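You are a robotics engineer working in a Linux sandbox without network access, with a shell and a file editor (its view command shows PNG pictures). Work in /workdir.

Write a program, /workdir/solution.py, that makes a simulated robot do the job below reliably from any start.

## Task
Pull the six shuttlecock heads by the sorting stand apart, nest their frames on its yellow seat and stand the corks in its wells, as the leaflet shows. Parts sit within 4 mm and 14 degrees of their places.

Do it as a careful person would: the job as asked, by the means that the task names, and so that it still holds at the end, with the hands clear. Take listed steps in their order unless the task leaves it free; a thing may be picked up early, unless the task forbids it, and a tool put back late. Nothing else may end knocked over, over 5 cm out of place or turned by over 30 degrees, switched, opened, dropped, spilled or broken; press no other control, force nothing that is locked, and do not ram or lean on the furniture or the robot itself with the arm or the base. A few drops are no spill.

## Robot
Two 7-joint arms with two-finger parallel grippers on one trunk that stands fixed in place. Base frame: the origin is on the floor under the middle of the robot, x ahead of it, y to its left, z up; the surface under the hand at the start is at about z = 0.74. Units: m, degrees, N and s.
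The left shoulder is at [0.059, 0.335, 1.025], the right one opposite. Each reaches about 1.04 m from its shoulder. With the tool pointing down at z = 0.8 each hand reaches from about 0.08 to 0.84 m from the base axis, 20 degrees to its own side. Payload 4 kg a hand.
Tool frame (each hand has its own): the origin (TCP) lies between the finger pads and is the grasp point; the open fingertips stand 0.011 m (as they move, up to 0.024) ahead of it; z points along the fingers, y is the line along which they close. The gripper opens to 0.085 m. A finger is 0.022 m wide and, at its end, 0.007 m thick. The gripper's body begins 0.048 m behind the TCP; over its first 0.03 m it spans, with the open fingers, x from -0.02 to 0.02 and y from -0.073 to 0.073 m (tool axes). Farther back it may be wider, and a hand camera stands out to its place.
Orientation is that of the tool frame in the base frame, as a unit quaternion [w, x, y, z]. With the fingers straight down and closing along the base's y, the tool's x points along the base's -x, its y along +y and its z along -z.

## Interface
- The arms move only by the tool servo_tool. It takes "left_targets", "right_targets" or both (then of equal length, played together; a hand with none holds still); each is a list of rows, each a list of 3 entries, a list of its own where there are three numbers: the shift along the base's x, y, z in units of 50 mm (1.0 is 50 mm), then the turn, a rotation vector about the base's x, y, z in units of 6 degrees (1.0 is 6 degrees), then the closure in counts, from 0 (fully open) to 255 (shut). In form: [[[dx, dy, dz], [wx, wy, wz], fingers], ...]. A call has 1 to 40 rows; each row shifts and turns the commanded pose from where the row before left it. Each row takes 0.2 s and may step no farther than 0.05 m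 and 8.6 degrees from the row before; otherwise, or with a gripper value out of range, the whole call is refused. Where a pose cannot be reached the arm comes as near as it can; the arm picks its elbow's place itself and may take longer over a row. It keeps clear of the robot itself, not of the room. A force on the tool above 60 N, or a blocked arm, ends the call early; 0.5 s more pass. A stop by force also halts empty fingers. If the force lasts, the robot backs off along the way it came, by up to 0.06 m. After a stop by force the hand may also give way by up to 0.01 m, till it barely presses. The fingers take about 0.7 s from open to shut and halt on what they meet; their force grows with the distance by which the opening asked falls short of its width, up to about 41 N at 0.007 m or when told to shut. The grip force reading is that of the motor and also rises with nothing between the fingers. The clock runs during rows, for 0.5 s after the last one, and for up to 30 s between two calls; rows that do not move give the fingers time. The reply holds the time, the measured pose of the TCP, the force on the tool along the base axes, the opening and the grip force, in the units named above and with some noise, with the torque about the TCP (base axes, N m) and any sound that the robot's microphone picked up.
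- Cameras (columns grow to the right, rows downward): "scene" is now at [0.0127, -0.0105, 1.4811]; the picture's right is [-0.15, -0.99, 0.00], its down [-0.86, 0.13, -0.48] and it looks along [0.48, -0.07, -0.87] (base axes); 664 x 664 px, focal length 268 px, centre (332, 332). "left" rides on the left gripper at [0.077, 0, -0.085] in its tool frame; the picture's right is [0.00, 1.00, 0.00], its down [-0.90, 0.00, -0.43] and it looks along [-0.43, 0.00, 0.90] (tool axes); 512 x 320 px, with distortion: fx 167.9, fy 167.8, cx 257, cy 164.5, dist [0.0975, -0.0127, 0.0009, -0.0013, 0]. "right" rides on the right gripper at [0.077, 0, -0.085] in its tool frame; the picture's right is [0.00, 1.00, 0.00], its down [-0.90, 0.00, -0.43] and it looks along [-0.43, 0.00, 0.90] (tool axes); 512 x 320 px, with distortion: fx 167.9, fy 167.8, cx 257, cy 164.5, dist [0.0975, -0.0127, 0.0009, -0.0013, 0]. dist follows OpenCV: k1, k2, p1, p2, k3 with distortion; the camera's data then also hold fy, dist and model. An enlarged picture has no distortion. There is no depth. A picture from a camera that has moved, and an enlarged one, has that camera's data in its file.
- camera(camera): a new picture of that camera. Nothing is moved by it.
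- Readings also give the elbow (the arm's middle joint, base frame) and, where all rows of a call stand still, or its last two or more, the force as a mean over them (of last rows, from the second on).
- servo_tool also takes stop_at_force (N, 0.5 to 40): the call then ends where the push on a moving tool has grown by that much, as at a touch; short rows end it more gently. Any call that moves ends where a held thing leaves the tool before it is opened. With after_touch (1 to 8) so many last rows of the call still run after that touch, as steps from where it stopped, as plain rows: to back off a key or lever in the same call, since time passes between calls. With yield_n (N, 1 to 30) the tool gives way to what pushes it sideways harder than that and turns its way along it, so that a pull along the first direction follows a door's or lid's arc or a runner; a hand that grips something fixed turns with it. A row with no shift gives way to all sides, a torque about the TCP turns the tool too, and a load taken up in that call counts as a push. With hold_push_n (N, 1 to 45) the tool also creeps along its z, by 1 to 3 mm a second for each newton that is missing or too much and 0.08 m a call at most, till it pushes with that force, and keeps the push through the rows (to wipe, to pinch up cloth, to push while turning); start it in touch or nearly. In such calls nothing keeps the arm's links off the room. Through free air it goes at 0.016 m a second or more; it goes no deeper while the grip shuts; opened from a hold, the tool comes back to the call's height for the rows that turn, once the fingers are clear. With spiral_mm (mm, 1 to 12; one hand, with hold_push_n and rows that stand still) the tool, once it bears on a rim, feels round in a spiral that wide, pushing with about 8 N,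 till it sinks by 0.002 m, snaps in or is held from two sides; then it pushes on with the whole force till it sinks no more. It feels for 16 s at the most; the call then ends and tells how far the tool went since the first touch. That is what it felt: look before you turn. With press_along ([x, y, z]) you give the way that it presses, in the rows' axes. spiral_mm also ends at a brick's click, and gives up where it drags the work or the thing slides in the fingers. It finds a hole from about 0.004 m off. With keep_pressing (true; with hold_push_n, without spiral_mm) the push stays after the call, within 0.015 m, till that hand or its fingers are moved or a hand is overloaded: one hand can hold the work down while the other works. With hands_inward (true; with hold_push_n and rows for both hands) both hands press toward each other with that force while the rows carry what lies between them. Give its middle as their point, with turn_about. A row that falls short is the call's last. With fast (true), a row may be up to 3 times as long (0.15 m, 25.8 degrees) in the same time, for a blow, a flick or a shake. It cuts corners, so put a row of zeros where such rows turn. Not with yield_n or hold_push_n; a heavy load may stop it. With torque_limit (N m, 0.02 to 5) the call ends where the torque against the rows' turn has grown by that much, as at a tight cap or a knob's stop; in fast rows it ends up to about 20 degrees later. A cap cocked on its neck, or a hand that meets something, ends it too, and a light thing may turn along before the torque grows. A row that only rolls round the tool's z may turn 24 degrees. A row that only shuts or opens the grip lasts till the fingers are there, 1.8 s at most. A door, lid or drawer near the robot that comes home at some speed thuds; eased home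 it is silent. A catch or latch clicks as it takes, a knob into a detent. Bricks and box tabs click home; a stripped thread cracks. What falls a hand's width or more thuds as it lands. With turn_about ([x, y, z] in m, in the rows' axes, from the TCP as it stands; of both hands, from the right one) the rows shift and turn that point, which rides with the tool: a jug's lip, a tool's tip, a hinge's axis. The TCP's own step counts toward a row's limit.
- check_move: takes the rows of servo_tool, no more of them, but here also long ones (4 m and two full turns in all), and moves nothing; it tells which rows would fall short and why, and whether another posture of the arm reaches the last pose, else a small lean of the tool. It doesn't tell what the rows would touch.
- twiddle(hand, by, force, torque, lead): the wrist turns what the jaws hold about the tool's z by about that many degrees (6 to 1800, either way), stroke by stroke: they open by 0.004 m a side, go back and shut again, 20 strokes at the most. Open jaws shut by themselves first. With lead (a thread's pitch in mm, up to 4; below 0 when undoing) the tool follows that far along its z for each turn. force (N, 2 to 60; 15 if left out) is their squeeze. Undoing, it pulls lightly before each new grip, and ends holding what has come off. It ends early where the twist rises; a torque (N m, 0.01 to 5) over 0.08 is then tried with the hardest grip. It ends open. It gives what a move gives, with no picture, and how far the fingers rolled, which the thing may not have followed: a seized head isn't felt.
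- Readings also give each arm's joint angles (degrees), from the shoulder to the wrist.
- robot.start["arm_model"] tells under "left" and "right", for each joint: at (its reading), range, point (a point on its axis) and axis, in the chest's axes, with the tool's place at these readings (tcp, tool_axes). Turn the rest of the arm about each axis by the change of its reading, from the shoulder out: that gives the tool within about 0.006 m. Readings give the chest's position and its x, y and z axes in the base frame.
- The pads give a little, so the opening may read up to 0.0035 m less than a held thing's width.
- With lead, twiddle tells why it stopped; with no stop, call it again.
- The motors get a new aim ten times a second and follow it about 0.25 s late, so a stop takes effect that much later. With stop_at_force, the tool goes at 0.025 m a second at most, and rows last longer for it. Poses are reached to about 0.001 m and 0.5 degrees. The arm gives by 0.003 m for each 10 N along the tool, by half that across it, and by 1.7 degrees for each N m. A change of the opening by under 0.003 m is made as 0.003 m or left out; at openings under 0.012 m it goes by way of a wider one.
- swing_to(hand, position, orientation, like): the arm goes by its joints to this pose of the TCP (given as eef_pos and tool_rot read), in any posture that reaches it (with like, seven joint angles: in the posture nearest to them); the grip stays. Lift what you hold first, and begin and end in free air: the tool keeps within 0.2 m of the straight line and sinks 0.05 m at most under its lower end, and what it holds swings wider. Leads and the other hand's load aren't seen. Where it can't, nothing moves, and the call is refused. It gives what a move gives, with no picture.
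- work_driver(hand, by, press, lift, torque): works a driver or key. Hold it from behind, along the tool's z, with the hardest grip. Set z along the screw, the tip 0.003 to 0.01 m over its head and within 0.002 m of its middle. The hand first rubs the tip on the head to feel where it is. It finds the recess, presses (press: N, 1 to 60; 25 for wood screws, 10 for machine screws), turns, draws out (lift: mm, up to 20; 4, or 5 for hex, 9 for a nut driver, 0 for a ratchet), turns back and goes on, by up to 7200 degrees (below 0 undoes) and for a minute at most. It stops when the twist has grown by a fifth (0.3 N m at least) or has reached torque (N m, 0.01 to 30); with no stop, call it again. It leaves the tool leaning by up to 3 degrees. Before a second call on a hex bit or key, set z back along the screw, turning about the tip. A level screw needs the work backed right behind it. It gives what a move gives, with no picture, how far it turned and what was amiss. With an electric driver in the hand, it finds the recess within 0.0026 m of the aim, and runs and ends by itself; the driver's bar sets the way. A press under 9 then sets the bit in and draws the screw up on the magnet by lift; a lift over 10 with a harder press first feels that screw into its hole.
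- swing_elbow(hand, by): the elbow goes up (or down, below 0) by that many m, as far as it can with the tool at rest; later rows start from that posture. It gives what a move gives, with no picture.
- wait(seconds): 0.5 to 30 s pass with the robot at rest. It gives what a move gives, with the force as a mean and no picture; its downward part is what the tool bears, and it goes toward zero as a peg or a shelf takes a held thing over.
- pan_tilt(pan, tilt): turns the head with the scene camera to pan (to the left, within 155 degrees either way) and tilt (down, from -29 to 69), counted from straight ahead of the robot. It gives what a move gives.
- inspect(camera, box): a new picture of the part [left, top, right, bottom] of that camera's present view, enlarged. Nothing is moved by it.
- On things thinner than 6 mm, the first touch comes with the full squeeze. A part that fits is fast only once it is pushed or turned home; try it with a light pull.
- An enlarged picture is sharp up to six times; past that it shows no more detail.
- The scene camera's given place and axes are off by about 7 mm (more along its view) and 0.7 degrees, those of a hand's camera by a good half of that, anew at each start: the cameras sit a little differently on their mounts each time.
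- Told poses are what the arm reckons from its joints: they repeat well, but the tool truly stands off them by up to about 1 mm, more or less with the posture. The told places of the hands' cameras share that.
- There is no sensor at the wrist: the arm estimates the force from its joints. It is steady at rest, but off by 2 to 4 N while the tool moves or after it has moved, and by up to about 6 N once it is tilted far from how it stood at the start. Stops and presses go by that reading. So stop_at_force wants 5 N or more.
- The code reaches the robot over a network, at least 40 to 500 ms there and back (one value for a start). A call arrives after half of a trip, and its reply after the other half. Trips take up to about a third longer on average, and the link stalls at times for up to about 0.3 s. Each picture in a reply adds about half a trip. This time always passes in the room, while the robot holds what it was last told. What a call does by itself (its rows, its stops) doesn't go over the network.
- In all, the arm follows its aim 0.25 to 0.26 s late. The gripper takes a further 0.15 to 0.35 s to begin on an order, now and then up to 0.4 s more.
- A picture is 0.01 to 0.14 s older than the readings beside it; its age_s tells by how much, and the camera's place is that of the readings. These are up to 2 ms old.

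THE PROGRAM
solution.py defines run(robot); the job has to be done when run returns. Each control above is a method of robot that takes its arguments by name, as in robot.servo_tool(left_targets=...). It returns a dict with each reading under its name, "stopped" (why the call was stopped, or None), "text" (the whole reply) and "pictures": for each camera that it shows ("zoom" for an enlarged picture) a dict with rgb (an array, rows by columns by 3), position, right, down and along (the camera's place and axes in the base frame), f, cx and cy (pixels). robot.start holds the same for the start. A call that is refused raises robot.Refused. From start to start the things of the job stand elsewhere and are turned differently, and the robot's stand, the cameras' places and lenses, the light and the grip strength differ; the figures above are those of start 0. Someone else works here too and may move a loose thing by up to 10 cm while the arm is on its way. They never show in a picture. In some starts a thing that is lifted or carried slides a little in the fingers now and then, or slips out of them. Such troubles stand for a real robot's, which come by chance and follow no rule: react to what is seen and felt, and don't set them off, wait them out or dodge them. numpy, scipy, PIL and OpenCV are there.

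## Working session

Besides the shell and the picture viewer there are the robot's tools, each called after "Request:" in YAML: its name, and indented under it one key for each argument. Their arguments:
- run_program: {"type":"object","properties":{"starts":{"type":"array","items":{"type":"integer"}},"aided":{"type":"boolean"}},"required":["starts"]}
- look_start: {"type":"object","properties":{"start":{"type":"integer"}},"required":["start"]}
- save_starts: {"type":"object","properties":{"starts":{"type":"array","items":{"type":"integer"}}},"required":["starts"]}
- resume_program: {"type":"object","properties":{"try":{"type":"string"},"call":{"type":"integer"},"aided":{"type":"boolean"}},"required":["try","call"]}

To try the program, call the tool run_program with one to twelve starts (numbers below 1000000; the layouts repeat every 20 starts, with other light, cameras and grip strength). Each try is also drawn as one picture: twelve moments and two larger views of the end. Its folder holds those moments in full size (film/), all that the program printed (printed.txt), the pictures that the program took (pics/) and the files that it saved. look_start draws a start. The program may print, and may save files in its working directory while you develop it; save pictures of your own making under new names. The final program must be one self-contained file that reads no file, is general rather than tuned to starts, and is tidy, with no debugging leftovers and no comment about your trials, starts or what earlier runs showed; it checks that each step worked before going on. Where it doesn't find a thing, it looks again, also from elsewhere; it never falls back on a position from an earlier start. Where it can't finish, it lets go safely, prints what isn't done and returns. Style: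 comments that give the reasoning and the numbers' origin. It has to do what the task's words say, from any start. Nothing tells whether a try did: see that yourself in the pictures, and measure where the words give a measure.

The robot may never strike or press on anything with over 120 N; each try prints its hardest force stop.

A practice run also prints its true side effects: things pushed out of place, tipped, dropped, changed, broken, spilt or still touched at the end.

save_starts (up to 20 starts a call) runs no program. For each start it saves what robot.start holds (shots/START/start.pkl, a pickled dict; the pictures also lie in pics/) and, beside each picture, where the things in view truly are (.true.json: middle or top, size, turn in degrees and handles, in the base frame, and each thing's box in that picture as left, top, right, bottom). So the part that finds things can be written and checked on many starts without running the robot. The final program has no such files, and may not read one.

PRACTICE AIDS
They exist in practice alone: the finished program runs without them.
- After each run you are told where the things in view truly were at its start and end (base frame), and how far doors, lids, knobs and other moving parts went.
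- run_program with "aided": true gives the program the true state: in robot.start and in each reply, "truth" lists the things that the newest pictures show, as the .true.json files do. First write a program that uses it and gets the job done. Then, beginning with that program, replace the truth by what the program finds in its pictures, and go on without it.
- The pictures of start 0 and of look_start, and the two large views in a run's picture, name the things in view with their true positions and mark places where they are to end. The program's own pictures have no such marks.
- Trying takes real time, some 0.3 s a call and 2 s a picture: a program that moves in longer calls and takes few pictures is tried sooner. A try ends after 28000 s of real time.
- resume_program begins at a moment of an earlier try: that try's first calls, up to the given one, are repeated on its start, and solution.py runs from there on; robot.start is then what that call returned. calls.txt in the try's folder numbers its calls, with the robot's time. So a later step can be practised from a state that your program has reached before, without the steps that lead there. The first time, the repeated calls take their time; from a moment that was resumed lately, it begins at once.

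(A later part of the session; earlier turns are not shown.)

```bash
cd /workdir/dev && sed -n 1,380p src/d_job.py
```

```text
# --------------------------------------------------------------------------------------- job

SEEN = 0.45           # share of its outline that a part must show to be believed
PLAY = 0.01           # the fingers open this much wider than a part, which is located to 2 mm
ASKEW = 10            # on the stand's ledges a part may rest this much less regularly
STAND_OFF = 0.06      # from here a hand's camera sees a part clear of the open fingers
HAND_GAP = 0.22       # between the hands, in y: each camera stands out by 0.106
PLATE_TOP = TABLE + PLATE_HEIGHT * MM


# A place to grip: how far along the part's axis it is, and how wide the part is there.
CORK_SITE, HEAD_SITE, HEAD_RING_SITE = (0.0165, 0.026), (0.012, 0.026), (0.056, 0.039)
RING_SITE, DISC_SITE = (0.038, 0.039), (0.008, 0.026)


def grip_poses(part, purpose):
    """Each way to take a part for this purpose: a cost, the tool's pose and the width gripped.

    The fingers always close across the part's axis. Styles are given as (flip, lean): unflipped,
    the camera is on the side of the part's foot, and a positive lean brings the hand toward its
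    top. Shorter bites (how far the tips pass the site) and a roll about the part's axis serve to
    get past whatever is beside it.
    """
    sites, bites = [{"head": HEAD_SITE, "cork": CORK_SITE, "frame": RING_SITE}[part.kind]], (5.5, 2.5)
    if part.kind == "frame" and part.rest == 180:       # its ring lies on the table
        sites = [DISC_SITE]
    if purpose == "pull":
        # The frame's side stays free for the other hand.
        styles, bites = [(0, 0), (0, 10), (0, -10), (0, -20)], (8, 5.5, 3)
    elif purpose == "turn":
        # The turn is shared between taking and setting down, so the hand never comes near
        # lying flat. What stands on its head is laid on its side first.
        by = part.tilt - (90 if part.rest == 180 else 0)
        styles = [(0, 0.56 * by), (180, -0.44 * by), (0, 0.65 * by), (180, -0.38 * by),
                  (180, -0.52 * by)]
    elif purpose == "move":
        styles = [(flip, lean) for lean in (0, 20, -20, 35, -35) for flip in (0, 180)]
        if part.kind == "head" and part.rest == 82:
            sites.append(HEAD_RING_SITE)
    else:
        styles = [(0, 0)]
        if part.kind == "cork":
            bites = (0.5,)              # the tips then stay 4 mm above a well's rim
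    if part.rest % 180:
        aspects = [(bearing(part.axis), roll) for roll in (0, 10, -10, 20, -20, 30, -30)]
    else:
        aspects = [(heading, 0) for heading in range(0, 360, 15)]
    for (rank, (flip, lean)), (heading, roll) in itertools.product(enumerate(styles), aspects):
        R = turned(roll * part.axis) @ pointing_down(heading + flip, lean)
        for (station, width), bite in itertools.product(sites, bites):
            tcp = part.p + station * part.axis + (bite * MM - fingertip(width)) * R[:, 2]
            yield 0.3 * rank + 0.6 * (bites[0] - bite) + abs(roll) / 6, Pose(R, tcp), width


def slant(held):
    """The lean of the tool at which a held part is upright."""
    return np.degrees(np.arctan2(held.axis[0], -held.axis[2]))


def carrying(held, R, spot):
    """The tool's pose with these axes that has a held part on this spot."""
    return Pose(R, (Pose(R, np.zeros(3)) @ held).drop_to(spot))


def holding(held, tilt, yaw, spot):
    """The tool's pose, at this yaw, that has a held part in this tilt on this spot, or None."""
    lean = slant(held) - np.copysign(tilt, slant(held))
    if not LEANS[0] <= lean <= LEANS[1]:
        return None
    R = pointing_down(yaw, lean)
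    return carrying(held, R if tilt else turned(shortest_turn(R @ held.axis, UP)) @ R, spot)


def facing_away(hand, position, turn=0):
    """The tool straight down here, this far turned from the middle of its last joint."""
    return Pose(pointing_down(bearing(SHOULDER[hand] - position) + turn), position)


class Sorter:
    """Keeps track of the parts and does the job step by step."""

    def __init__(self, robot):
        self.rig = Rig(robot)
        self.stand = self.table = None
        self.heights = self.ceiling = None      # maps: of the things, and for travel above them
        self.loose = []                         # parts that are not yet sorted
        self.nested = []                        # frames on the seat, from the bottom up
        self.wells = [None] * COUNT             # the cork in each well
        self.held = {}                          # hand: its part, in the tool's axes
        self.setbacks = 0                       # since the last step that worked
        self.lost = 0                           # parts that a search has failed to find
        self.finished = False
        self.random = np.random.default_rng(0)

    # ---- the stand and the cameras

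    def find_stand(self):
        for hand in SIDE:
            self.rig.move(hand, [self.home(hand)], step=0.05)
        for pan, tilt in ((0, 60), (30, 55), (-30, 55), (0, 40)):
            picture = self.rig.turn_head(pan, tilt)
            stand = picture.find_stand()
            if stand:
                self.stand = Thing("stand", turned(bearing(stand.R[:, 0]) * UP),
                                   picture.at_height(picture.project(stand.p), PLATE_TOP))
                return
        raise Setback("the stand is nowhere to be seen")

    @property
    def stand_middle(self):
        return self.stand.points(MM * corners(PLATE)).mean(0)

    def viewpoint(self, hand, target, turn):
        """A pose from which the hand's camera has the whole stand in view around this target."""
        toward = unit((SHOULDER[hand] - target) * [1, 1, 0])
        views = [(back, facing_away(hand, target + 0.16 * UP + back * toward, turn))
                 for back in (0.02, 0.06, 0.1, 0.14, 0.18)]
        return min(views, key=lambda view: view[0] / 0.04 + strain(hand, view[1]))[1]

    def calibrate(self):
        """Finds the stand's place together with the mounting errors of the three cameras.

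        The stand is level and lies on the table. A hand sees it from two opposite sides, where
        an error of its camera shifts it in opposite ways; the scene camera then follows.
        """
        self.map_table().settle()
        self.update_heights()
        marks = MM * np.vstack([corners(PLATE), corners(PLATE) + WELL_HEIGHT * UP])
        sightings = []

        def sight(camera):
            picture = self.rig.look_over(camera, self.stand.points(1.3 * marks))
            stand = picture.find_stand()
            if stand:
                sightings.append((camera, picture.camera,
                                  unit((picture.camera.inverse() @ stand).points(marks))))
            return stand is not None

        sight("scene")
        for hand in SIDE:
            good = 0
            for turn in (90, -90, 0, 135, -135):
                self.hover(hand, self.viewpoint(hand, self.stand_middle, turn))
                good += sight(hand)
                if good == 2:
                    break
            else:
                raise Setback(f"the {hand} camera does not find the stand")
            self.go_home(hand)

        def unpack(x):
            fixes = {camera: Pose(turned(fix[3:]), fix[:3] * MM)
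                     for camera, fix in zip(("scene", *SIDE), x[3:].reshape(3, 6))}
            return Thing("stand", turned(x[2] * UP), [x[0] * MM, x[1] * MM, PLATE_TOP]), fixes

        def misfit(x):
            # The mountings are good to 7 mm (more along the view) and 0.7 degrees, those on the
            # hands to half of that; a mark is good to 0.4 mm.
            stand, fixes = unpack(x)
            errors = [(x[3:].reshape(3, 6) / np.outer([1, 0.6, 0.6], [6, 6, 12, 0.5, 0.5, 0.5])).ravel()]
            for camera, place, rays in sightings:
                q = ((place @ fixes[camera]).inverse() @ stand).points(marks)
                errors.append(np.cross(q, rays).ravel() / (0.4 * MM))
            return np.concatenate(errors)

        start = [*self.stand.p[:2] / MM, bearing(self.stand.R[:, 0])] + [0] * 18
        self.stand, self.rig.correction = unpack(least_squares(misfit, start).x)

    # ---- the parts

    @property
    def sorted_parts(self):
        return self.nested + [cork for cork in self.wells if cork]

    def map_table(self):
        # The heads lie within 0.35 m of the stand, and may be moved by another 0.1 m.
        view = self.stand_middle + [[-0.12, 0.46, 0], [-0.12, -0.46, 0], [-0.32, 0, 0]]
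        self.table = Table(self.rig.look_over("scene", view), self.stand)
        return self.table

    def update_heights(self, but=None):
        parts = self.loose + self.sorted_parts
        self.heights = self.table.heights([part for part in parts if part is not but])
        # Travel keeps 12 mm above all within half a row's length, and always above a frame.
        tops = cv2.dilate(self.table.heights(parts), disc(0.022))
        self.ceiling = np.maximum(tops, TABLE + 0.04) + 0.012

    def missing(self, kind):
        """How many of this kind are not accounted for; a head counts as one of each."""
        if kind == "head":
            return min(self.missing("frame"), self.missing("cork"))
        return COUNT - sum(part.kind in (kind, "head") for part in self.loose + self.sorted_parts)

    def discover(self, table, camera):
        """Fits a part to each pale patch on the map that no known part explains."""
        for part in self.loose + self.sorted_parts:
            table.explain(part)
        table.pale &= np.linalg.norm(table.CELLS - self.stand_middle, axis=-1) < 0.48
        close_up = None
        while True:
            # Frames are mostly holes, so pale cells within 8 mm count as one patch.
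            _, labels = cv2.connectedComponents(np.uint8(grown(table.pale, 0.004)))
            areas = np.bincount(labels[table.pale], minlength=1) * (table.CELL / MM) ** 2
            if areas.max() < 120:       # square mm; the least that a part shows is twice that
                return
            patch = labels == np.argmax(areas)
            patch &= np.linalg.norm(table.CELLS - table.CELLS[patch][0], axis=-1) < 0.08
            spots = table.CELLS[::2, ::2][patch[::2, ::2]] * [1, 1, 0] + TABLE * UP
            if close_up is None or not close_up.shows(spots + lattice(0.031, 0.03)[:, None]).all():
                close_up = self.rig.look(camera, spots.mean(0), 0.18)      # about sixfold
            part, score = close_up.find_part(spots)
            rivals = [known for known in self.loose if known.overlaps(part)]
            if (part.match > SEEN and (table.shadow(part.skin) & table.pale).any()
                    and all(close_up.rate(known)[1] < score for known in rivals)):
                self.loose = [known for known in self.loose if known not in rivals] + [part]
                table.explain(part)
            else:
                table.pale &= ~patch

    def check_stand(self):
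        """Strikes off the sorted parts that no view shows in place."""
        def views():
            yield self.rig.look("scene", self.stand_middle, 0.18)
            for turn in (90, -90):
                yield self.look_down(self.stand_middle, turn)[1]

        doubtful, pictures = self.nested[-1:] + [cork for cork in self.wells if cork], []
        for picture in views() if doubtful else ():
            pictures.append(picture)
            doubtful = [part for part in doubtful if not picture.confirms(part)]
            if not doubtful:
                break
        self.wells = [None if cork in doubtful else cork for cork in self.wells]
        while self.nested and not any(picture.confirms(self.nested[-1]) for picture in pictures):
            self.nested.pop()

    def survey(self):
        """Brings the map and the lists of parts up to date, with both hands out of view."""
        self.go_home(*SIDE)
        self.check_stand()
        self.go_home(*SIDE)
        table = self.map_table()
        known = [table.picture.rate(part)[0] for part in self.loose]
        self.loose = [part for part in known if part.match > SEEN]
        self.discover(table, "scene")
        # A part that shows only faintly is still believed in, unless it has turned up elsewhere.
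        self.take_stock(self.loose + [part for part in known if part.match <= SEEN])
        for part in self.loose:
            table.explain(part)
        table.settle()
        self.update_heights()

    def take_stock(self, candidates):
        """Keeps the best seen of these as the loose parts, up to the number that there are."""
        self.loose = []
        for part in sorted(candidates, key=lambda part: -part.match):
            if self.missing(part.kind) > 0 and not any(map(part.overlaps, self.loose)):
                self.loose.append(part)

    def look_down(self, target, turn=0):
        """The nearer hand, and a picture from its camera of the table around this target."""
        hand = min(SIDE, key=lambda hand: np.linalg.norm(target - SHOULDER[hand]))
        self.go_home(OTHER[hand])
        self.hover(hand, self.viewpoint(hand, target, turn))
        return hand, self.rig.look(hand, target, 0.15)

    def search_stand(self, picture):
        """Looks for a part that has fallen onto the stand, or of itself into the stack."""
        if self.missing("frame") > 0 and picture.confirms(self.goal("frame")):
            self.nested.append(self.goal("frame"))
        spots = self.table.CELLS[::2, ::2][self.table.plate[::2, ::2]] * [1, 1, 0]
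        for part in self.loose + self.sorted_parts:
            spots = spots[np.linalg.norm((spots - part.middle)[:, :2], axis=1) > 0.022]
        part, _ = max((picture.find_part(spots + (PLATE_TOP + height * MM) * UP, ASKEW)
                       for height in (0, WELL_HEIGHT / 2, WELL_HEIGHT)), key=lambda fit: fit[1])
        if part.match > SEEN:
            self.loose.append(part)

    def search(self):
        """Looks for missing parts with the hand cameras: on the stand first, then around it."""
        for x, y, turn in ((0, 0, 90), (0, 0, -90), (-0.1, 0.24, 0), (-0.1, -0.24, 0),
                           (-0.17, 0, 0), (0.04, 0.26, 0), (0.04, -0.26, 0)):
            hand, picture = self.look_down(self.stand_middle + [x, y, 0], turn)
            if x or y:
                self.discover(Table(picture, self.stand), hand)
            else:
                self.search_stand(picture)
            self.take_stock(self.loose)
            self.update_heights()
            if self.missing("frame") + self.missing("cork") == 0:
                break
        self.go_home(*SIDE)

    def look_closely(self, hand, tool, part):
        """Finds the part again, from behind the pose in which it is to be gripped."""
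        self.rig.opening[hand] = FULL_OPENING
        self.hover(hand, tool.shifted(-STAND_OFF * tool.axis))
        picture = self.rig.look(hand, part.middle, 0.05)
        spot = np.append(part.middle[:2], part.skin[:, 2].min())
        askew = self.on_stand(part) and part.tilt > 0
        found, _ = picture.find_part(spot + lattice(0.016, 0.002), ASKEW if askew else 1)
        self.loose.remove(part)
        if found.match < SEEN:
            raise Setback(f"the {part.kind} is no longer where it was")
        self.loose.append(found)
        return found

    def examine(self, hand, camera=None):
        """Measures how the part sits in the fingers, between which it can slide and swivel."""
        if not self.has_part(hand):
            raise Setback(f"the {hand} hand lost its part")
        tool = self.rig.pose(hand)
        part, pad = tool @ self.held[hand], tool.points([0, 0, 0.017])
        picture = self.rig.look(camera or hand, part.middle, 0.042)
        swivels = [turned(angle * tool.R[:, 1]) for angle in range(-40, 41, 4)]
        guess, _ = picture.best_of([part.at(R @ part.R, pad + R @ (part.p - pad)) for R in swivels],
                                   lattice(0.0125, 0.002, tool.R[:, 0], tool.axis), 1.5 * MM, 24)

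        def off_centre(thing):
            held = tool.inverse() @ thing
            return np.array([held.axis[1] / np.radians(2), held.middle[1] / MM])

        def off_expected(thing):
            return np.append(off_centre(thing), near(part, 1, 3)(thing))

        # It is taken to have slid only if that fits clearly better than its staying put.
        (stayed, score), (slid, slid_score) = (picture.refine(part, off_expected),
                                               picture.refine(guess, off_centre))
        self.held[hand] = tool.inverse() @ (slid if slid_score > score + 15 else stayed)
        return max(score, slid_score)

    # ---- moving about

    def home(self, hand):
        """Beside the scene camera's view, and above everything on the table."""
        return facing_away(hand, np.array([0.43, SIDE[hand] * 0.48, 1.03]))

    def go_home(self, *hands):
        for hand in hands:
            if np.linalg.norm(self.rig.pose(hand).p - self.home(hand).p) > 0.02:
                self.hover(hand, self.home(hand))
                self.rig.untangle(hand, self.home(hand))

    def clearance(self, tool, skin, heights):
        points = tool.points(skin)
        return np.min(points[:, 2] - self.table.value(heights, points))

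    def route(self, hand, goal):
        """Up, across and down again, to the goal or as low above it as travel is safe."""
        if hand in self.held:
            width = self.rig.width(hand)
            skin = np.vstack([hand_skin(width, width), self.held[hand].skin])
        else:
            skin = hand_skin(0.026, FULL_OPENING)
        here = self.rig.pose(hand)
        safe = [tool.p[2] - self.clearance(tool, skin, self.ceiling)
                for tool in [here] + self.rig.sweep(hand, here, goal)]
        route = [here.raised_to(max(safe)), goal.raised_to(max(safe)), goal.raised_to(safe[-1])]
        if route[1].p[2] - route[2].p[2] < 0.01:
            route.pop()
        return route if route[0].p[2] > here.p[2] + 2 * MM else route[1:]

    def hover(self, hand, goal):
        self.rig.move(hand, self.route(hand, goal), step=0.035 if hand in self.held else 0.048)

    def fits(self, hand, tool, skin):
        """Whether the hand, with this skin, can be at this pose among the things."""
        return strain(hand, tool) < np.inf and self.clearance(tool, skin, self.heights) > 1.5 * MM

    def reachable(self, hand, *tools):
        return self.rig.can_follow(hand, self.route(hand, tools[0]) + list(tools))

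    def effort(self, hand, tool):
        """The strain at a pose, plus a little for the turn that it takes to get there."""
        by = wrap(attitude(tool)[1] - attitude(self.rig.pose(hand))[1])
        return strain(hand, tool) + abs(by) / 150

    def ranked(self, options):
        """Sorts by the cost in front; after a setback, chance makes for a different attempt."""
        spread = 2 * self.setbacks
```

```bash
cd /workdir/dev && sed -n 381,720p src/d_job.py; cat debug.py
```

```text
        return sorted(options, key=lambda option: option[0] + spread * self.random.random())

    # ---- taking a part

    def grips(self, part, purpose, hands=SIDE):
        """The hand, tool pose and width of each grip that can take this part, the easiest first."""
        options = [(cost + self.effort(hand, tool), hand, tool, width)
                   for cost, tool, width in grip_poses(part, purpose) for hand in hands]
        return ((hand, tool, width) for _, hand, tool, width in self.ranked(options)
                if self.fits(hand, tool, hand_skin(width, width + PLAY)))

    def plan_grip(self, part, purpose, hands=SIDE):
        self.update_heights(but=part)
        if purpose == "sort":
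            above = self.goal(part.kind).p + 0.1 * UP
            hands = [hand for hand in hands if strain(hand, facing_away(hand, above)) < np.inf]
        for hand, tool, width in itertools.islice(self.grips(part, purpose, hands), 12):
            if self.reachable(hand, tool.shifted(-STAND_OFF * tool.axis), tool):
                return hand, tool, width
        return None

    def take(self, hand, tool, width, part):
        self.rig.opening[hand] = width + PLAY
        self.hover(hand, tool)
        self.rig.feel(hand, tool, -UP, force=8, slow=0.006)
        if self.rig.pose(hand).p[2] > tool.p[2] + 2.5 * MM:
            raise Setback(f"the fingers met something above the {part.kind}")
        self.rig.set_fingers(hand, 0)
        if not -4 * MM < self.rig.width(hand) - width < (9 if part.rest == 180 else 3) * MM:
            self.rig.set_fingers(hand, width + PLAY)
            raise Setback(f"the fingers missed the {part.kind}")
        self.loose.remove(part)
        self.held[hand] = self.rig.pose(hand).inverse() @ part

    # ---- setting a part down

    def aim(self, hand, place, skin):
        """The tool's pose for a place, if that is clear of the things and of the other hand."""
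        tool, other = holding(self.held[hand], *place), self.rig.pose(OTHER[hand])
        if not tool or (other.p[2] < 1.0 and SIDE[hand] * (tool.p - other.p)[1] < HAND_GAP):
            return None
        return tool if self.fits(hand, tool, skin) else None

    def line_up(self, hand, places):
        """Brings the held part above the first of places() that works; returns the pose there.

        A place is the part's tilt, the tool's yaw and the spot that the part is to rest on.
        """
        width = self.rig.width(hand)
        skin, place = hand_skin(width, width + PLAY), None
        for _ in range(4):
            tool = place and self.aim(hand, place, skin)
            if not tool:
                options = ((place, self.aim(hand, place, skin)) for place in places())
                options = itertools.islice((option for option in options if option[1]), 12)
                place, tool = next((option for option in options
                                    if self.reachable(hand, option[1])), (None, None))
            if not tool:
                raise Setback(f"there is no place for the {self.held[hand].kind}")
            self.hover(hand, tool)
            before = self.held[hand]
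            self.examine(hand)
            tool = self.aim(hand, place, skin)
            if tool and angle_between(self.held[hand].axis, before.axis) < 6:
                return tool
        raise Setback(f"the {self.held[hand].kind} does not stay put in the fingers")

    def set_down(self, hand, tool, too_high):
        """Lowers the held part to about this pose of the tool, by touch; returns the part."""
        width = self.rig.width(hand)
        # Aim too deep, but not so deep that the fingers would land.
        deeper = np.clip(self.clearance(tool, hand_skin(width, width), self.heights), 0, 12 * MM)
        self.rig.feel(hand, tool.shifted(-deeper * UP), -UP, force=6, slow=deeper + 0.01)
        if self.rig.pose(hand).p[2] > tool.p[2] + too_high:
            raise Setback(f"the {self.held[hand].kind} met something above its place")
        part = self.rig.pose(hand) @ self.held.pop(hand)
        self.rig.set_fingers(hand, width + PLAY)
        return part

    def parking_places(self, hand):
        """Places on free table: upright if the grip allows it, else lying ready for the next grip."""
        held, table, here = self.held[hand], self.table, self.rig.pose(hand)
        spots = table.CELLS[::6, ::6].reshape(-1, 3) * [1, 1, 0] + TABLE * UP
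        room = table.value(distance_within(table.free & (self.heights == TABLE)), spots)
        edge = table.value(distance_within(table.top), spots)
        usable = (room > (0.05 if held.kind == "head" else 0.036)) & (edge > 0.055)
        usable &= np.linalg.norm(spots - self.stand_middle, axis=1) < 0.36
        spots, room, edge = spots[usable], room[usable], edge[usable]
        # Best are spots with room, well in from the edge, near by and in reach of both hands.
        far = np.maximum(*(np.linalg.norm(spots - at, axis=1) for at in SHOULDER.values())) > 0.71
        cost = ((np.maximum(0.055 - room, 0) / 0.012) ** 2 + (np.maximum(0.09 - edge, 0) / 0.02) ** 2
                + np.linalg.norm(spots - here.p, axis=1) / 0.15 + 3 * far)
        tilts = {"cork": {0: 0, 79: 10, 92: 16}, "frame": {0: 0, 76: 10, 92: 16},
                 "head": {82: 0, 92: 6, 55: 12}}[held.kind]
        options = []
        for (tilt, dislike), yaw in itertools.product(tilts.items(), range(0, 360, 20)):
            tool = holding(held, tilt, yaw, np.zeros(3))
            if not tool:
                continue
            part = tool @ held
            total = dislike + cost + self.effort(hand, tool.shifted(spots))
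            if tilt:
                total += np.min([extra + strain(h, grip.shifted(spots)) for h in SIDE
                                 for extra, grip, _ in grip_poses(part, self.purpose(part))
                                 if extra < 1.3], axis=0)
            options += [(total[i], tilt, yaw, spots[i], part) for i in np.argsort(total)[:150:3]
                        if total[i] < np.inf]
        for _, tilt, yaw, spot, part in self.ranked(options)[:600]:
            if tilt == 0 or any(self.grips(part.shifted(spot), self.purpose(part))):
                yield tilt, yaw, spot

    def park(self, hand):
        tool = self.line_up(hand, lambda: self.parking_places(hand))
        part = self.set_down(hand, tool, too_high=6 * MM)
        spot = np.append(part.middle[:2], TABLE)
        self.loose.append(resting(part.kind, part.rest, bearing(part.axis), spot))
        self.update_heights()

    # ---- pulling a head apart

    def meeting_spot(self, hand, R):
        """Where the hands work at ease, above table that would catch a falling part."""
        spots = np.array([(x, y, TABLE) for x in np.arange(0.35, 0.53, 0.02)
                          for y in (0, 0.03, -0.03)])
        edge = self.table.value(distance_within(self.table.top), spots)
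        room = self.table.value(distance_within(self.table.free), spots)
        effort = [strain(hand, carrying(self.held[hand], R, spot + 0.07 * UP)) for spot in spots]
        return spots[np.argmin(0.01 * np.array(effort) + 0.1 * spots[:, 0]
                               - np.minimum(edge, 0.14) - np.minimum(room, 0.07))]

    def pull_apart(self, hand):
        """The holding hand and its helper lean apart in a V; the helper draws the frame off."""
        helper, yaw = OTHER[hand], -90 * SIDE[hand]
        # Both lean equally, and the whole V tips away from the robot to keep the wrists bent.
        R, leaning = (turned(22 * Y) @ pointing_down(yaw, way * slant(self.held[hand]) / 2)
                      for way in (1, -1))
        spot = self.meeting_spot(hand, R)

        def on_ring(back=0.0):
            head = self.rig.pose(hand) @ self.held[hand]
            ring = (FRAME_FOOT_IN_HEAD + RING_MIDDLE) * MM
            # The tips pass the ring by 7 mm; the camera is on the inside of the V.
            return Pose(turned(shortest_turn(leaning[:, 2], -head.axis)) @ leaning,
                        head.p + (ring + fingertip(0.039) - 0.007 + back) * head.axis)

        self.hover(hand, carrying(self.held[hand], R, spot + 0.07 * UP))
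        self.rig.opening[helper] = 0.06
        self.hover(helper, on_ring(back=0.05))
        self.examine(hand, camera=helper)
        grip = on_ring()
        if self.held[hand].match < 0.3 or angle_between(grip.axis, leaning[:, 2]) > 20:
            raise Setback("the head sits askew in the fingers")
        self.rig.move(helper, [on_ring(back=0.025)], step=0.02)
        trouble = self.rig.feel(helper, grip, grip.axis, force=10, slow=0.004)
        if not trouble:
            self.rig.set_fingers(helper, 0)
            trouble = abs(self.rig.width(helper) - 0.039) > 3 * MM
        if not trouble:
            head_in = {h: self.rig.pose(h).inverse() @ self.rig.pose(hand) @ self.held[hand]
                       for h in SIDE}
            # The stem is 5 mm long, but the arms give some 20 mm before it pops out.
            pull = self.rig.sweep(helper, grip, grip.shifted(-0.05 * grip.axis), step=0.004)
            self.rig.play(helper, pull)
            gripping = [h for h in SIDE if self.rig.width(h) > 0.015]
            drawn = (grip.p - self.rig.pose(helper).p) @ grip.axis
            trouble = len(gripping) == 2 and drawn < 0.04
        if trouble:
            self.rig.set_fingers(helper, 0.06)
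            self.rig.move(helper, [grip.shifted(-0.06 * grip.axis)], step=0.02)
            raise Setback("the frame did not come off")
        cork, frame = head_in[hand], head_in[helper]
        self.held = {hand: Thing("cork", cork.R, cork.p),
                     helper: Thing("frame", frame.R, frame.p + FRAME_FOOT_IN_HEAD * MM * frame.axis)}
        if len(gripping) == 1:
            # One hand has slipped off: the other holds either its own part or the whole head.
            h = gripping[0]
            score, part = self.examine(h), self.held[h]
            self.held[h] = head_in[h]
            if self.examine(h) < score:
                self.held[h] = part
        if len(gripping) < 2:
            raise Setback("a hand slipped off in the pull")
        self.hover(hand, Pose(pointing_down(yaw), spot + SIDE[hand] * (HAND_GAP + 0.01) * Y))
        self.park(helper)
        self.go_home(helper)
        self.park(hand)

    # ---- sorting

    def goal(self, kind):
        """The next frame or cork, as it is to stand."""
        if kind == "cork":
            foot = [*WELLS[self.wells.index(None)], 0]
        else:
            foot = [0, 0, FIRST_FRAME_FOOT + NEST_PITCH * len(self.nested)]
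        return Thing(kind, np.eye(3), self.stand.points(MM * np.array(foot)))

    def sort(self, hand):
        """Puts the held part in its place on the stand; the next survey checks that it is there."""
        goal = self.goal(self.held[hand].kind)

        def places():
            tools = [(yaw, holding(self.held[hand], 0, yaw, goal.p)) for yaw in range(0, 360, 15)]
            options = [(self.effort(hand, tool), yaw) for yaw, tool in tools if tool]
            return ((0, yaw, goal.p) for _, yaw in self.ranked(options))

        # The fingertips come down right beside the top frame's ring, which is no wider than theirs.
        self.update_heights(but=self.nested[-1] if goal.kind == "frame" and self.nested else None)
        tool = self.line_up(hand, places)
        self.update_heights()
        # What is left of the camera's error shifts the held part and the stand alike.
        picture = self.rig.look(hand, goal.p, 0.1)
        stand, _ = picture.refine(self.stand, near(self.stand, [1, 1, 0.1], 0.1))
        error = ((stand @ self.stand.inverse()).points(goal.p) - goal.p) * [1, 1, 0]
        self.set_down(hand, tool.shifted(error), too_high=3.5 * MM)
        if goal.kind == "frame":
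            self.nested.append(goal)
        else:
            self.wells[self.wells.index(None)] = goal
        self.update_heights()

    # ---- the whole job

    def on_stand(self, part):
        return self.table.value(self.table.plate, part.middle)

    def purpose(self, part):
        """What has to be done next with a part."""
        if part.kind == "head":
            return "pull" if part.rest == 82 else "turn"
        if part.rest:
            return "turn"
        kinds = {other.kind for other in self.loose}
        early = "head" in kinds or (part.kind == "cork" and "frame" in kinds)
        return "move" if early else "sort"

    def due(self):
        """The loose parts whose turn it is: strays and fallen ones, then heads, frames, corks."""
        def stage(part):
            if self.on_stand(part):
                return 0
            return 1 if self.purpose(part) == "turn" else 2 + ("head", "frame", "cork").index(part.kind)

        first = min(map(stage, self.loose))
        return [part for _, part in self.ranked((np.linalg.norm(part.p[:2]) / 0.1, part)
                                                for part in self.loose if stage(part) == first)]

    def tasks(self):
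        """What is worth doing now. If a part can't be got at, it is moved, or else its neighbours."""
        due = self.due()
        yield from ((part, self.purpose(part)) for part in due)
        yield from ((part, "move") for part in due)
        yield from ((other, "move") for other in self.loose for part in due
                    if 0 < np.linalg.norm(other.middle - part.middle) < 0.09)

    def step(self):
        """Does one thing with one part."""
        for part, purpose in self.tasks():
            plan = self.plan_grip(part, purpose)
            if plan:
                break
        else:
            raise Setback(f"no hand can get at the {self.due()[0].kind}")
        hand, tool, _ = plan
        seen = self.look_closely(hand, tool, part)
        if seen.kind != part.kind or angle_between(seen.axis, part.axis) > 30:
            return
        plan = self.plan_grip(seen, purpose, hands=[hand])
        if not plan:
            raise Setback(f"there is no room to grip the {seen.kind}")
        self.take(*plan, seen)
        {"pull": self.pull_apart, "sort": self.sort}.get(purpose, self.park)(hand)

    def has_part(self, hand):
        if self.rig.width(hand) < 0.015:
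            self.held.pop(hand, None)
        return hand in self.held

    def let_go(self, hand):
        """Lowers the held part straight down until it touches, and opens the fingers there."""
        here, part = self.rig.pose(hand), self.rig.pose(hand) @ self.held.pop(hand)
        self.rig.feel(hand, here.shifted((TABLE - part.skin[:, 2].min()) * UP), -UP, force=6)
        self.rig.set_fingers(hand, self.rig.width(hand) + PLAY)

    def free_hands(self):
        """Sets down what is still held, after the empty hands have made way."""
        for hand in sorted(SIDE, key=self.has_part):
            for _ in range(3):
                if self.has_part(hand):
                    self.attempt(self.park, hand)
            if self.has_part(hand):
                self.let_go(hand)
            self.go_home(hand)

    def attempt(self, action, *arguments):
        """Runs an action; True if it went through."""
        try:
            action(*arguments)
        except (Setback, self.rig.robot.Refused) as setback:
            print(f"Setback: {setback}.")
            self.setbacks += 1
            return False
        return True

    def advance(self):
        """Looks at how things stand and takes the next step, if there is one."""
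        self.free_hands()
        self.survey()
        missing = self.missing("frame") + self.missing("cork")
        if missing > self.lost or (missing and not self.loose):
            self.search()
        self.lost = self.missing("frame") + self.missing("cork")
        self.finished = not self.loose
        if self.loose:
            self.step()
            self.setbacks = 0

    def work(self):
        if not any(self.attempt(self.find_stand) and self.attempt(self.calibrate) for _ in range(3)):
            return
        for _ in range(70):             # 24 steps do the job if nothing goes wrong
            self.attempt(self.advance)
            if self.finished or self.setbacks > 9:
                break
        self.attempt(self.free_hands)


def run(robot):
    sorter = Sorter(robot)
    sorter.work()
    frames, corks = COUNT - len(sorter.nested), sorter.wells.count(None)
    if frames or corks:
        print(f"Not done: {frames} of the frames are not nested, and {corks} of the wells are empty.")
    else:
        print("Done: six frames are nested on the seat, and a cork stands in each well.")


# ---- development only
import time as _time, traceback as _tb, pickle as _pk
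np.set_printoptions(precision=1, suppress=True, linewidth=200)
def _d(t): return '%s m%s t%.0f h%.0f q%.2f'%(t.kind,(t.middle*1000).round(1) if t.kind!='stand' else (t.p*1000).round(1),t.tilt,bearing(t.axis),t.match)
_S={}
def _wrap(cls,name,after):
    f=getattr(cls,name)
    def g(self,*a,**k):
        r=f(self,*a,**k); after(self,r,*a,**k); return r
    setattr(cls,name,g)
def _T(rig): return 't%.0f'%rig.reading['time']
_wrap(Sorter,'calibrate',lambda s,r:print(_T(s.rig),'stand',s.stand.p*1000,'%.2f'%bearing(s.stand.R[:,0]),{k:(v.p*1000,Rotation.from_matrix(v.R).as_rotvec()*1000) for k,v in s.rig.correction.items()}))
def _sv(s,r):
    _S['n']=_S.get('n',0)+1
    print(_T(s.rig),'SURVEY',_S['n'],' '.join('%s%d:%.2f'%(t.kind[0],t.rest,s.table.picture.rate(t)[0].match) for t in s.loose),'nested',len(s.nested),'wells',sum(c is not None for c in s.wells),' '.join(dict.fromkeys(_S.pop('conf',[]))))
    h=s.heights; im=cv2.applyColorMap(np.uint8(np.clip((h-TABLE)/0.12,0,1)**0.6*255),cv2.COLORMAP_JET); im[~s.table.top]//=3
    cv2.imwrite('map%02d.png'%_S['n'],im[::-1,::-1])
_wrap(Sorter,'survey',_sv)
def _lo(self,camera,points):
    reply=self.robot.inspect(camera=camera,box=self.box_around(camera,points)); _S['truth']=reply.get('truth'); _S['shot']=reply['pictures']['zoom']; _S['cam']=camera
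    return Picture(reply['pictures']['zoom'],self.correction[camera])
Rig.look_over=_lo
def _true(t):
    T=_S.get('truth')
    if not T: return ''
    k='cork' if t.kind=='cork' else 'frame'; c=t.p+t.axis*{'cork':0.0115,'frame':0.02,'head':0.038}[t.kind]
    T=[x for x in T if x['name']=='used '+k]
    if not T: return 'TRUE none'
    x=min(T,key=lambda x:np.linalg.norm(np.array(x['centre'])-c)); e=(c-x['centre'])*1000; dt=t.tilt-x.get('tilt',0)
    return ('TRUE' if np.abs(e).max()<2 and abs(dt)<4 else 'TRUE!!')+' e%s dt%.0f'%(e,dt)
def _dump(s,what,**k):
    _S['k']=_S.get('k',0)+1; pk=lambda t:(getattr(t,'kind',None),t.R,t.p)
    _pk.dump(dict(shot=_S['shot'],cam=_S['cam'],corr=pk(s.rig.correction[_S['cam']]),truth=_S['truth'],**{a:pk(b) for a,b in k.items()}),open('%s%03d.pkl'%(what,_S['k']),'wb')); return '#%d'%_S['k']
def _J(s,hand): return 'J%s P%s'%(np.array(s.rig.reading[hand+'_joint angles']).round().astype(int),(np.array(posture(hand,s.rig.pose(hand)))*[100,1,1,1]).round().astype(int))
_wrap(Sorter,'look_closely',lambda s,r,hand,tool,part:print('  close',hand,_d(r),'d',(r.middle-part.middle)*1000,'%.0f'%angle_between(r.axis,part.axis),_true(r)))
_wrap(Sorter,'take',lambda s,r,hand,tool,width,part:print('  take',hand,'lean %.0f roll %.0f'%(angle_between(tool.axis,-UP),np.degrees(np.arcsin(tool.R[2,1]))),'w',s.rig.width(hand),_J(s,hand)))
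_ex=Sorter.examine
def _examine(s,hand,camera=None):
    b=s.held.get(hand); r=_ex(s,hand,camera); a=s.held[hand]
    print('  exam',hand,a.kind,'d',(a.middle-b.middle)*1000,'ang %.1f q%.2f'%(angle_between(a.axis,b.axis),a.match),_true(s.rig.pose(hand)@a),_dump(s,'exam',tool=s.rig.pose(hand),held=b),_J(s,hand),_J(s,camera) if camera else ''); return r
Sorter.examine=_examine
_ut=Rig.untangle
def _untangle(s,hand,pose):
    j=s.reading[hand+'_joint angles']
    if abs(j[4])>40 or j[5]<30: print('   HOME posture',hand,j)
    _ut(s,hand,pose)
Rig.untangle=_untangle
_pl=Rig.play
def _play(s,hand,poses,**k):
    r=_pl(s,hand,poses,**k); t=s.reading['text']
    extra=[l for l in t.split('\n') if l.startswith('heard')]
    if 'changed by as much' in (r or ''): _S.setdefault('stops',[]).append(round(float((poses[-1].p-s.pose(hand).p)[2]*1000),1))
    elif r or extra: print('    ',hand,'stop:',(r or '')[:120],extra,'left',(poses[-1].p-s.pose(hand).p)*1000,'F',s.reading[hand+'_wrist_force'])
    return r
Rig.play=_play
_cf=Rig.can_follow
def _can(s,hand,route):
    r=_cf(s,hand,route)
    if not r: print('    unreachable',hand,route[-1].p*1000,np.array(posture(hand,route[-1])),'lean %.0f strain %.1f'%(angle_between(route[-1].axis,-UP),strain(hand,route[-1])))
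    return r
Rig.can_follow=_can
_wrap(Sorter,'set_down',lambda s,r,hand,*a,**k:print('  down',hand,_d(r),'low %.1f'%(r.skin[:,2].min()*1000),'lean %.0f'%angle_between(s.rig.pose(hand).axis,-UP),_S.pop('stops',None)))
def _conf(pic,r,part):
    if part.kind=='frame':
        f=pic.best_of([Thing('stack',part.R,part.p)],lattice(0.0026,0.0005),0.8*MM,48)[0]; _S.setdefault('conf',[]).append('%sF%.2f'%(_S['cam'][0],f.match))
    else:
        g,_=pic.best_of([part],lattice(0.0045,0.001),MM,24); f,_=pic.refine(g,near(part,[3,3,0.3],10)); _S.setdefault('conf',[]).append('%sC%.2f/%.0f/%.1f'%(_S['cam'][0],f.match,f.tilt,np.linalg.norm(f.middle-part.middle)*1000))
    if not r: print('  NOT CONFIRMED',_S['conf'][-1],_dump(_S['sorter'],'conf',part=part))
_wrap(Picture,'confirms',_conf)
_wrap(Sorter,'__init__',lambda s,r,robot:_S.update(sorter=s))
_wrap(Sorter,'search',lambda s,r:print('  SEARCHED',[_d(t) for t in s.loose if s.on_stand(t)],s.missing('frame'),s.missing('cork')))
_mv=Rig.move
def _move(s,hand,route,**k):
    a=s.pose(hand); j=s.reading[hand+'_joint angles']
    try: _mv(s,hand,route,**k)
    except Setback as e:
        if 'short' in str(e):
            err=route[-1].inverse()@s.pose(hand)
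            print('    SHORT',hand,'from',a.p*1000,j,'to',route[-1].p*1000,attitude(route[-1]),np.array(posture(hand,route[-1])),'err',err.p*1000,np.degrees(Rotation.from_matrix(err.R).as_rotvec()),s.reading[hand+'_joint angles'])
        raise
Rig.move=_move
_run=run
_log=open('log.txt','w'); _print=print
def print(*a):
    _print(*a,file=_log,flush=True)
    if str(a[0]).startswith(('Setback','Done','Not done','Traceback','cpu')): _print(*[str(x)[-300:] for x in a])
def run(robot):
    t=_time.process_time()
    try: _run(robot)
    except Exception: print(_tb.format_exc())
    print('cpu %.0f'%(_time.process_time()-t))
```

```bash
cd /workdir/runs; grep -n -B14 -A6 "Setback" 016_start4/log.txt | cut -c1-230 | head -90
```

```text
38-  down right cork m[ 447.6 -186.1  753.8] t79 h100 q0.45 low 740.8 lean 3 [-7.8, -7.8]
39-t286 SURVEY 6 c79:0.95 c0:0.84 c0:0.82 h82:0.68 f0:0.62 f0:0.61 h82:0.56 h82:0.54 f0:0.48 nested 0 wells 0 
40-  close right cork m[ 447.8 -185.4  753.3] t80 h100 q0.98 d [0.2 0.7 0.3] 1 TRUE e[-0.2 -0.4  0.3] dt1
41-  take right lean 35 roll 0 w 0.0259 J[ 25  56 -30  98  55  72  14] P[ 49 -35  58  30]
42-  exam right cork d [0.2 0.1 1.1] ang 1.2 q0.90 TRUE e[-1.4  0.1 -0.3] dt1 #12 J[-17  78 -67  64  30  98 121] P[ 62  19  95 158] 
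43-  down right cork m[ 460.2 -173.8  751. ] t0 h-96 q0.90 low 739.4 lean 44 [-5.1, -5.0]
44-t319 SURVEY 7 c0:0.84 c0:0.82 c0:0.82 h82:0.69 f0:0.62 f0:0.61 h82:0.56 h82:0.54 f0:0.49 nested 0 wells 0 
45-  close left head m[415.9 294.6 755.7] t82 h103 q0.78 d [ 4.5  0.1 -0.8] 2 TRUE e[ 0.8 -0.7 -0.1] dt-0
46-  take left lean 20 roll 0 w 0.0259 J[ 22  41   0 112  24  41  34] P[ 42  24  42 -34]
47-  exam left head d [ 0.1 -0.8  0.6] ang 0.3 q0.74 TRUE e[-1.2 -0.4 -0.2] dt0 #13 J[  4  47  -1 115 -66  60 -48] P[ 41 -67  60  48] J[-31  62 -63 108  -5  36  69] P[ 43  63  64 120]
48-     right stop:  ['heard: pop'] left [-0.4  0.4  0.8] F [-2.3, 1.2, -0.6]
49-  exam right frame d [-0.   0.4  0.4] ang 0.8 q0.63 TRUE e[-0.1 -0.1 -0. ] dt-0 #14 J[ 14  47 -25  79  22  59  37] P[57 -1 56 52] 
50-  down right frame m[556.2 -78.8 760.6] t0 h18 q0.63 low 740.6 lean 1 [-12.5, -12.6]
51-  exam left cork d [-0.1  0.1 -0.3] ang 0.1 q0.54 TRUE e[-0.8  1.   0. ] dt0 #15 J[  3  30   8 124 -42  41 -40] P[ 36 -38  38  46] 
52:Setback: there is no place for the cork.
53:Setback: there is no place for the cork.
54:Setback: there is no place for the cork.
55-  exam left cork d [ 0.7 -0.2 -0.2] ang 0.0 q0.61 TRUE e[-0.6 -1.6  0.8] dt0 #16 J[ 14  28 -18 124  34  34  61] P[ 36  20  30 -74] 
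56-  down left cork m[388.9 222.8 753.7] t92 h60 q0.61 low 740.3 lean 10 [-4.0, -3.9]
57-t420 SURVEY 8 c0:0.85 c0:0.82 c0:0.82 h82:0.69 c90:0.64 f0:0.63 f0:0.62 f0:0.61 h82:0.56 f0:0.49 nested 0 wells 0 
58-  close left cork m[388.4 224.9 753.2] t91 h60 q0.96 d [-0.4  2.1  0.1] 1 TRUE e[-0.6 -0.1  0.2] dt1
59-  take left lean 34 roll 0 w 0.0259 J[ -6  47   3 111 -36  52 -21] P[ 43 -35  51  23]
60-  exam left cork d [-0.1 -1.   0.7] ang 0.2 q0.79 TRUE e[-0.1 -0.7  0.5] dt-0 #17 J[-14  74 -53  73  23 104 139] P[  59   -8  100 -173] 
```

```bash
cd /workdir/runs; grep -n -B8 -A4 "Setback" 016_start9/log.txt | cut -c1-230 | head -120
```

```text
85-  SEARCHED [] 0 0
86-  close right head m[ 485.9 -116.8  755.6] t82 h-32 q0.83 d [-1.   0.6 -0.2] 1 TRUE e[ 0.4  0.4 -0.1] dt-0
87-  take right lean 0 roll 0 w 0.0255 J[ 15  44 -20 102  23  37 100] P[ 47   0  35 119]
88-  exam right head d [ 0.4 -0.2 -0.7] ang 0.6 q0.64 TRUE e[-0.2 -0.3  0.4] dt1 #35 J[ 15  41   6 119 -63  56 -54] P[ 39  62  53 -57] J[-29  77 -91 109  46  51  14] P[  43  -55   59 -107]
89-     left stop:  ['heard: pop'] left [-0.2  0.5 -0.1] F [-1.0, -1.6, -2.8]
90-  exam left frame d [ 0.1 -0.4  0.8] ang 0.8 q0.66 TRUE e[ 0.2 -0.4 -0.6] dt-0 #36 J[-18  48 -76 122  57  60 -10] P[ 36   0  35 -49] 
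91-  down left frame m[352.6 161.3 759.7] t0 h111 q0.66 low 739.6 lean 0 [-11.6, -11.7]
92-  exam right cork d [ 6.8 -0.1 -6.7] ang 3.7 q0.63 TRUE!! e[ 2.2 -7.8  5.6] dt9 #37 J[ 35  40  20  96 -22  47 -84] P[  50    4   45 -100] 
93:Setback: there is no place for the cork.
94:Setback: there is no place for the cork.
95:Setback: there is no place for the cork.
96:Setback: there is no place for the cork.
97-t747 SURVEY 10 c79:0.96 c90:0.96 c0:0.87 c0:0.83 c0:0.77 c0:0.73 f0:0.63 f0:0.66 f0:0.64 f0:0.61 f0:0.60 nested 0 wells 0 lF0.03 lF0.11
98-  NOT CONFIRMED lF0.03 #38
99-  NOT CONFIRMED lF0.14 #39
100-  SEARCHED [] 0 0
101-  close right cork m[ 507.4 -124.1  753.2] t80 h100 q0.97 d [-1.4  0.3  0.1] 0 TRUE e[0.4 0.9 0.2] dt1
102-  take right lean 30 roll 0 w 0.026 J[ 34  56 -14  81  40  69  33] P[ 57 -29  64  41]
103-  exam right cork d [-0.2  0.3  1. ] ang 0.3 q0.87 TRUE e[ 0.3  1.3 -0.6] dt-0 #40 J[-26  70 -55  77   5  68 107] P[ 57  42  80 141] 
104-  down right cork m[ 508.5 -126.   751.3] t0 h-108 q0.87 low 739.8 lean 49 [-5.7, -5.7, -4.6, -4.7]
105-t806 SURVEY 11 c90:0.96 c0:0.87 c0:0.84 c0:0.82 c0:0.78 c0:0.74 f0:0.66 f0:0.63 f0:0.63 f0:0.62 f0:0.60 nested 0 wells 0 lF0.03 lF0.14
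106-  NOT CONFIRMED lF0.03 #41
107-  NOT CONFIRMED lF0.09 #42
108-  SEARCHED [] 0 0
109:Setback: no hand can get at the head.
110-t834 SURVEY 12 c90:0.96 c0:0.87 c0:0.84 c0:0.83 c0:0.78 c0:0.74 f0:0.66 f0:0.64 f0:0.63 f0:0.62 f0:0.61 nested 0 wells 0 lF0.03 lF0.09
111-  NOT CONFIRMED lF0.04 #43
112-  NOT CONFIRMED lF0.11 #44
113-  SEARCHED [] 0 0
114:Setback: no hand can get at the head.
115-t863 SURVEY 13 c90:0.96 c0:0.87 c0:0.84 c0:0.83 c0:0.78 c0:0.74 f0:0.66 f0:0.64 f0:0.63 f0:0.62 f0:0.60 nested 0 wells 0 lF0.04 lF0.11
116-  NOT CONFIRMED lF0.05 #45
117-  NOT CONFIRMED lF0.11 #46
118-   HOME posture left [-71.4, 41.0, -89.4, 92.1, 40.8, 88.0, -40.8]
119-  SEARCHED [] 0 0
120:Setback: no hand can get at the head.
121-t891 SURVEY 14 c90:0.96 c0:0.87 c0:0.84 c0:0.82 c0:0.78 c0:0.73 f0:0.66 f0:0.64 f0:0.63 f0:0.62 f0:0.60 nested 0 wells 0 lF0.05 lF0.11
122-  NOT CONFIRMED lF0.04 #47
123-  NOT CONFIRMED lF0.08 #48
124-   HOME posture left [-71.7, 42.1, -90.9, 92.2, 41.8, 88.5, -41.8]
125-  SEARCHED [] 0 0
126:Setback: no hand can get at the head.
127-t919 SURVEY 15 c0:0.87 c0:0.84 c0:0.82 c0:0.78 c0:0.73 f0:0.66 f0:0.64 f0:0.63 f0:0.62 f0:0.61 h82:0.46 nested 0 wells 0 lF0.04 lF0.08
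128-  close left head m[491.8 305.2 755.6] t82 h-59 q0.77 d [ 0.2 -1.  -0.2] 1 TRUE e[-0.6 -0.5 -0.1] dt-0
129-  take left lean 20 roll 0 w 0.026 J[ -43   49  -44  119   41   19 -146] P[ 38 -55  24  56]
130-  exam left head d [ 0.9  0.1 -0. ] ang 0.3 q0.73 TRUE e[-0.3  0.4  0.2] dt1 #49 J[ -36   75  -70  118   26   27 -133] P[ 38 -69  58  45] J[-28  55 -54 113 -22  35  86] P[ 41  64  63 123]
```

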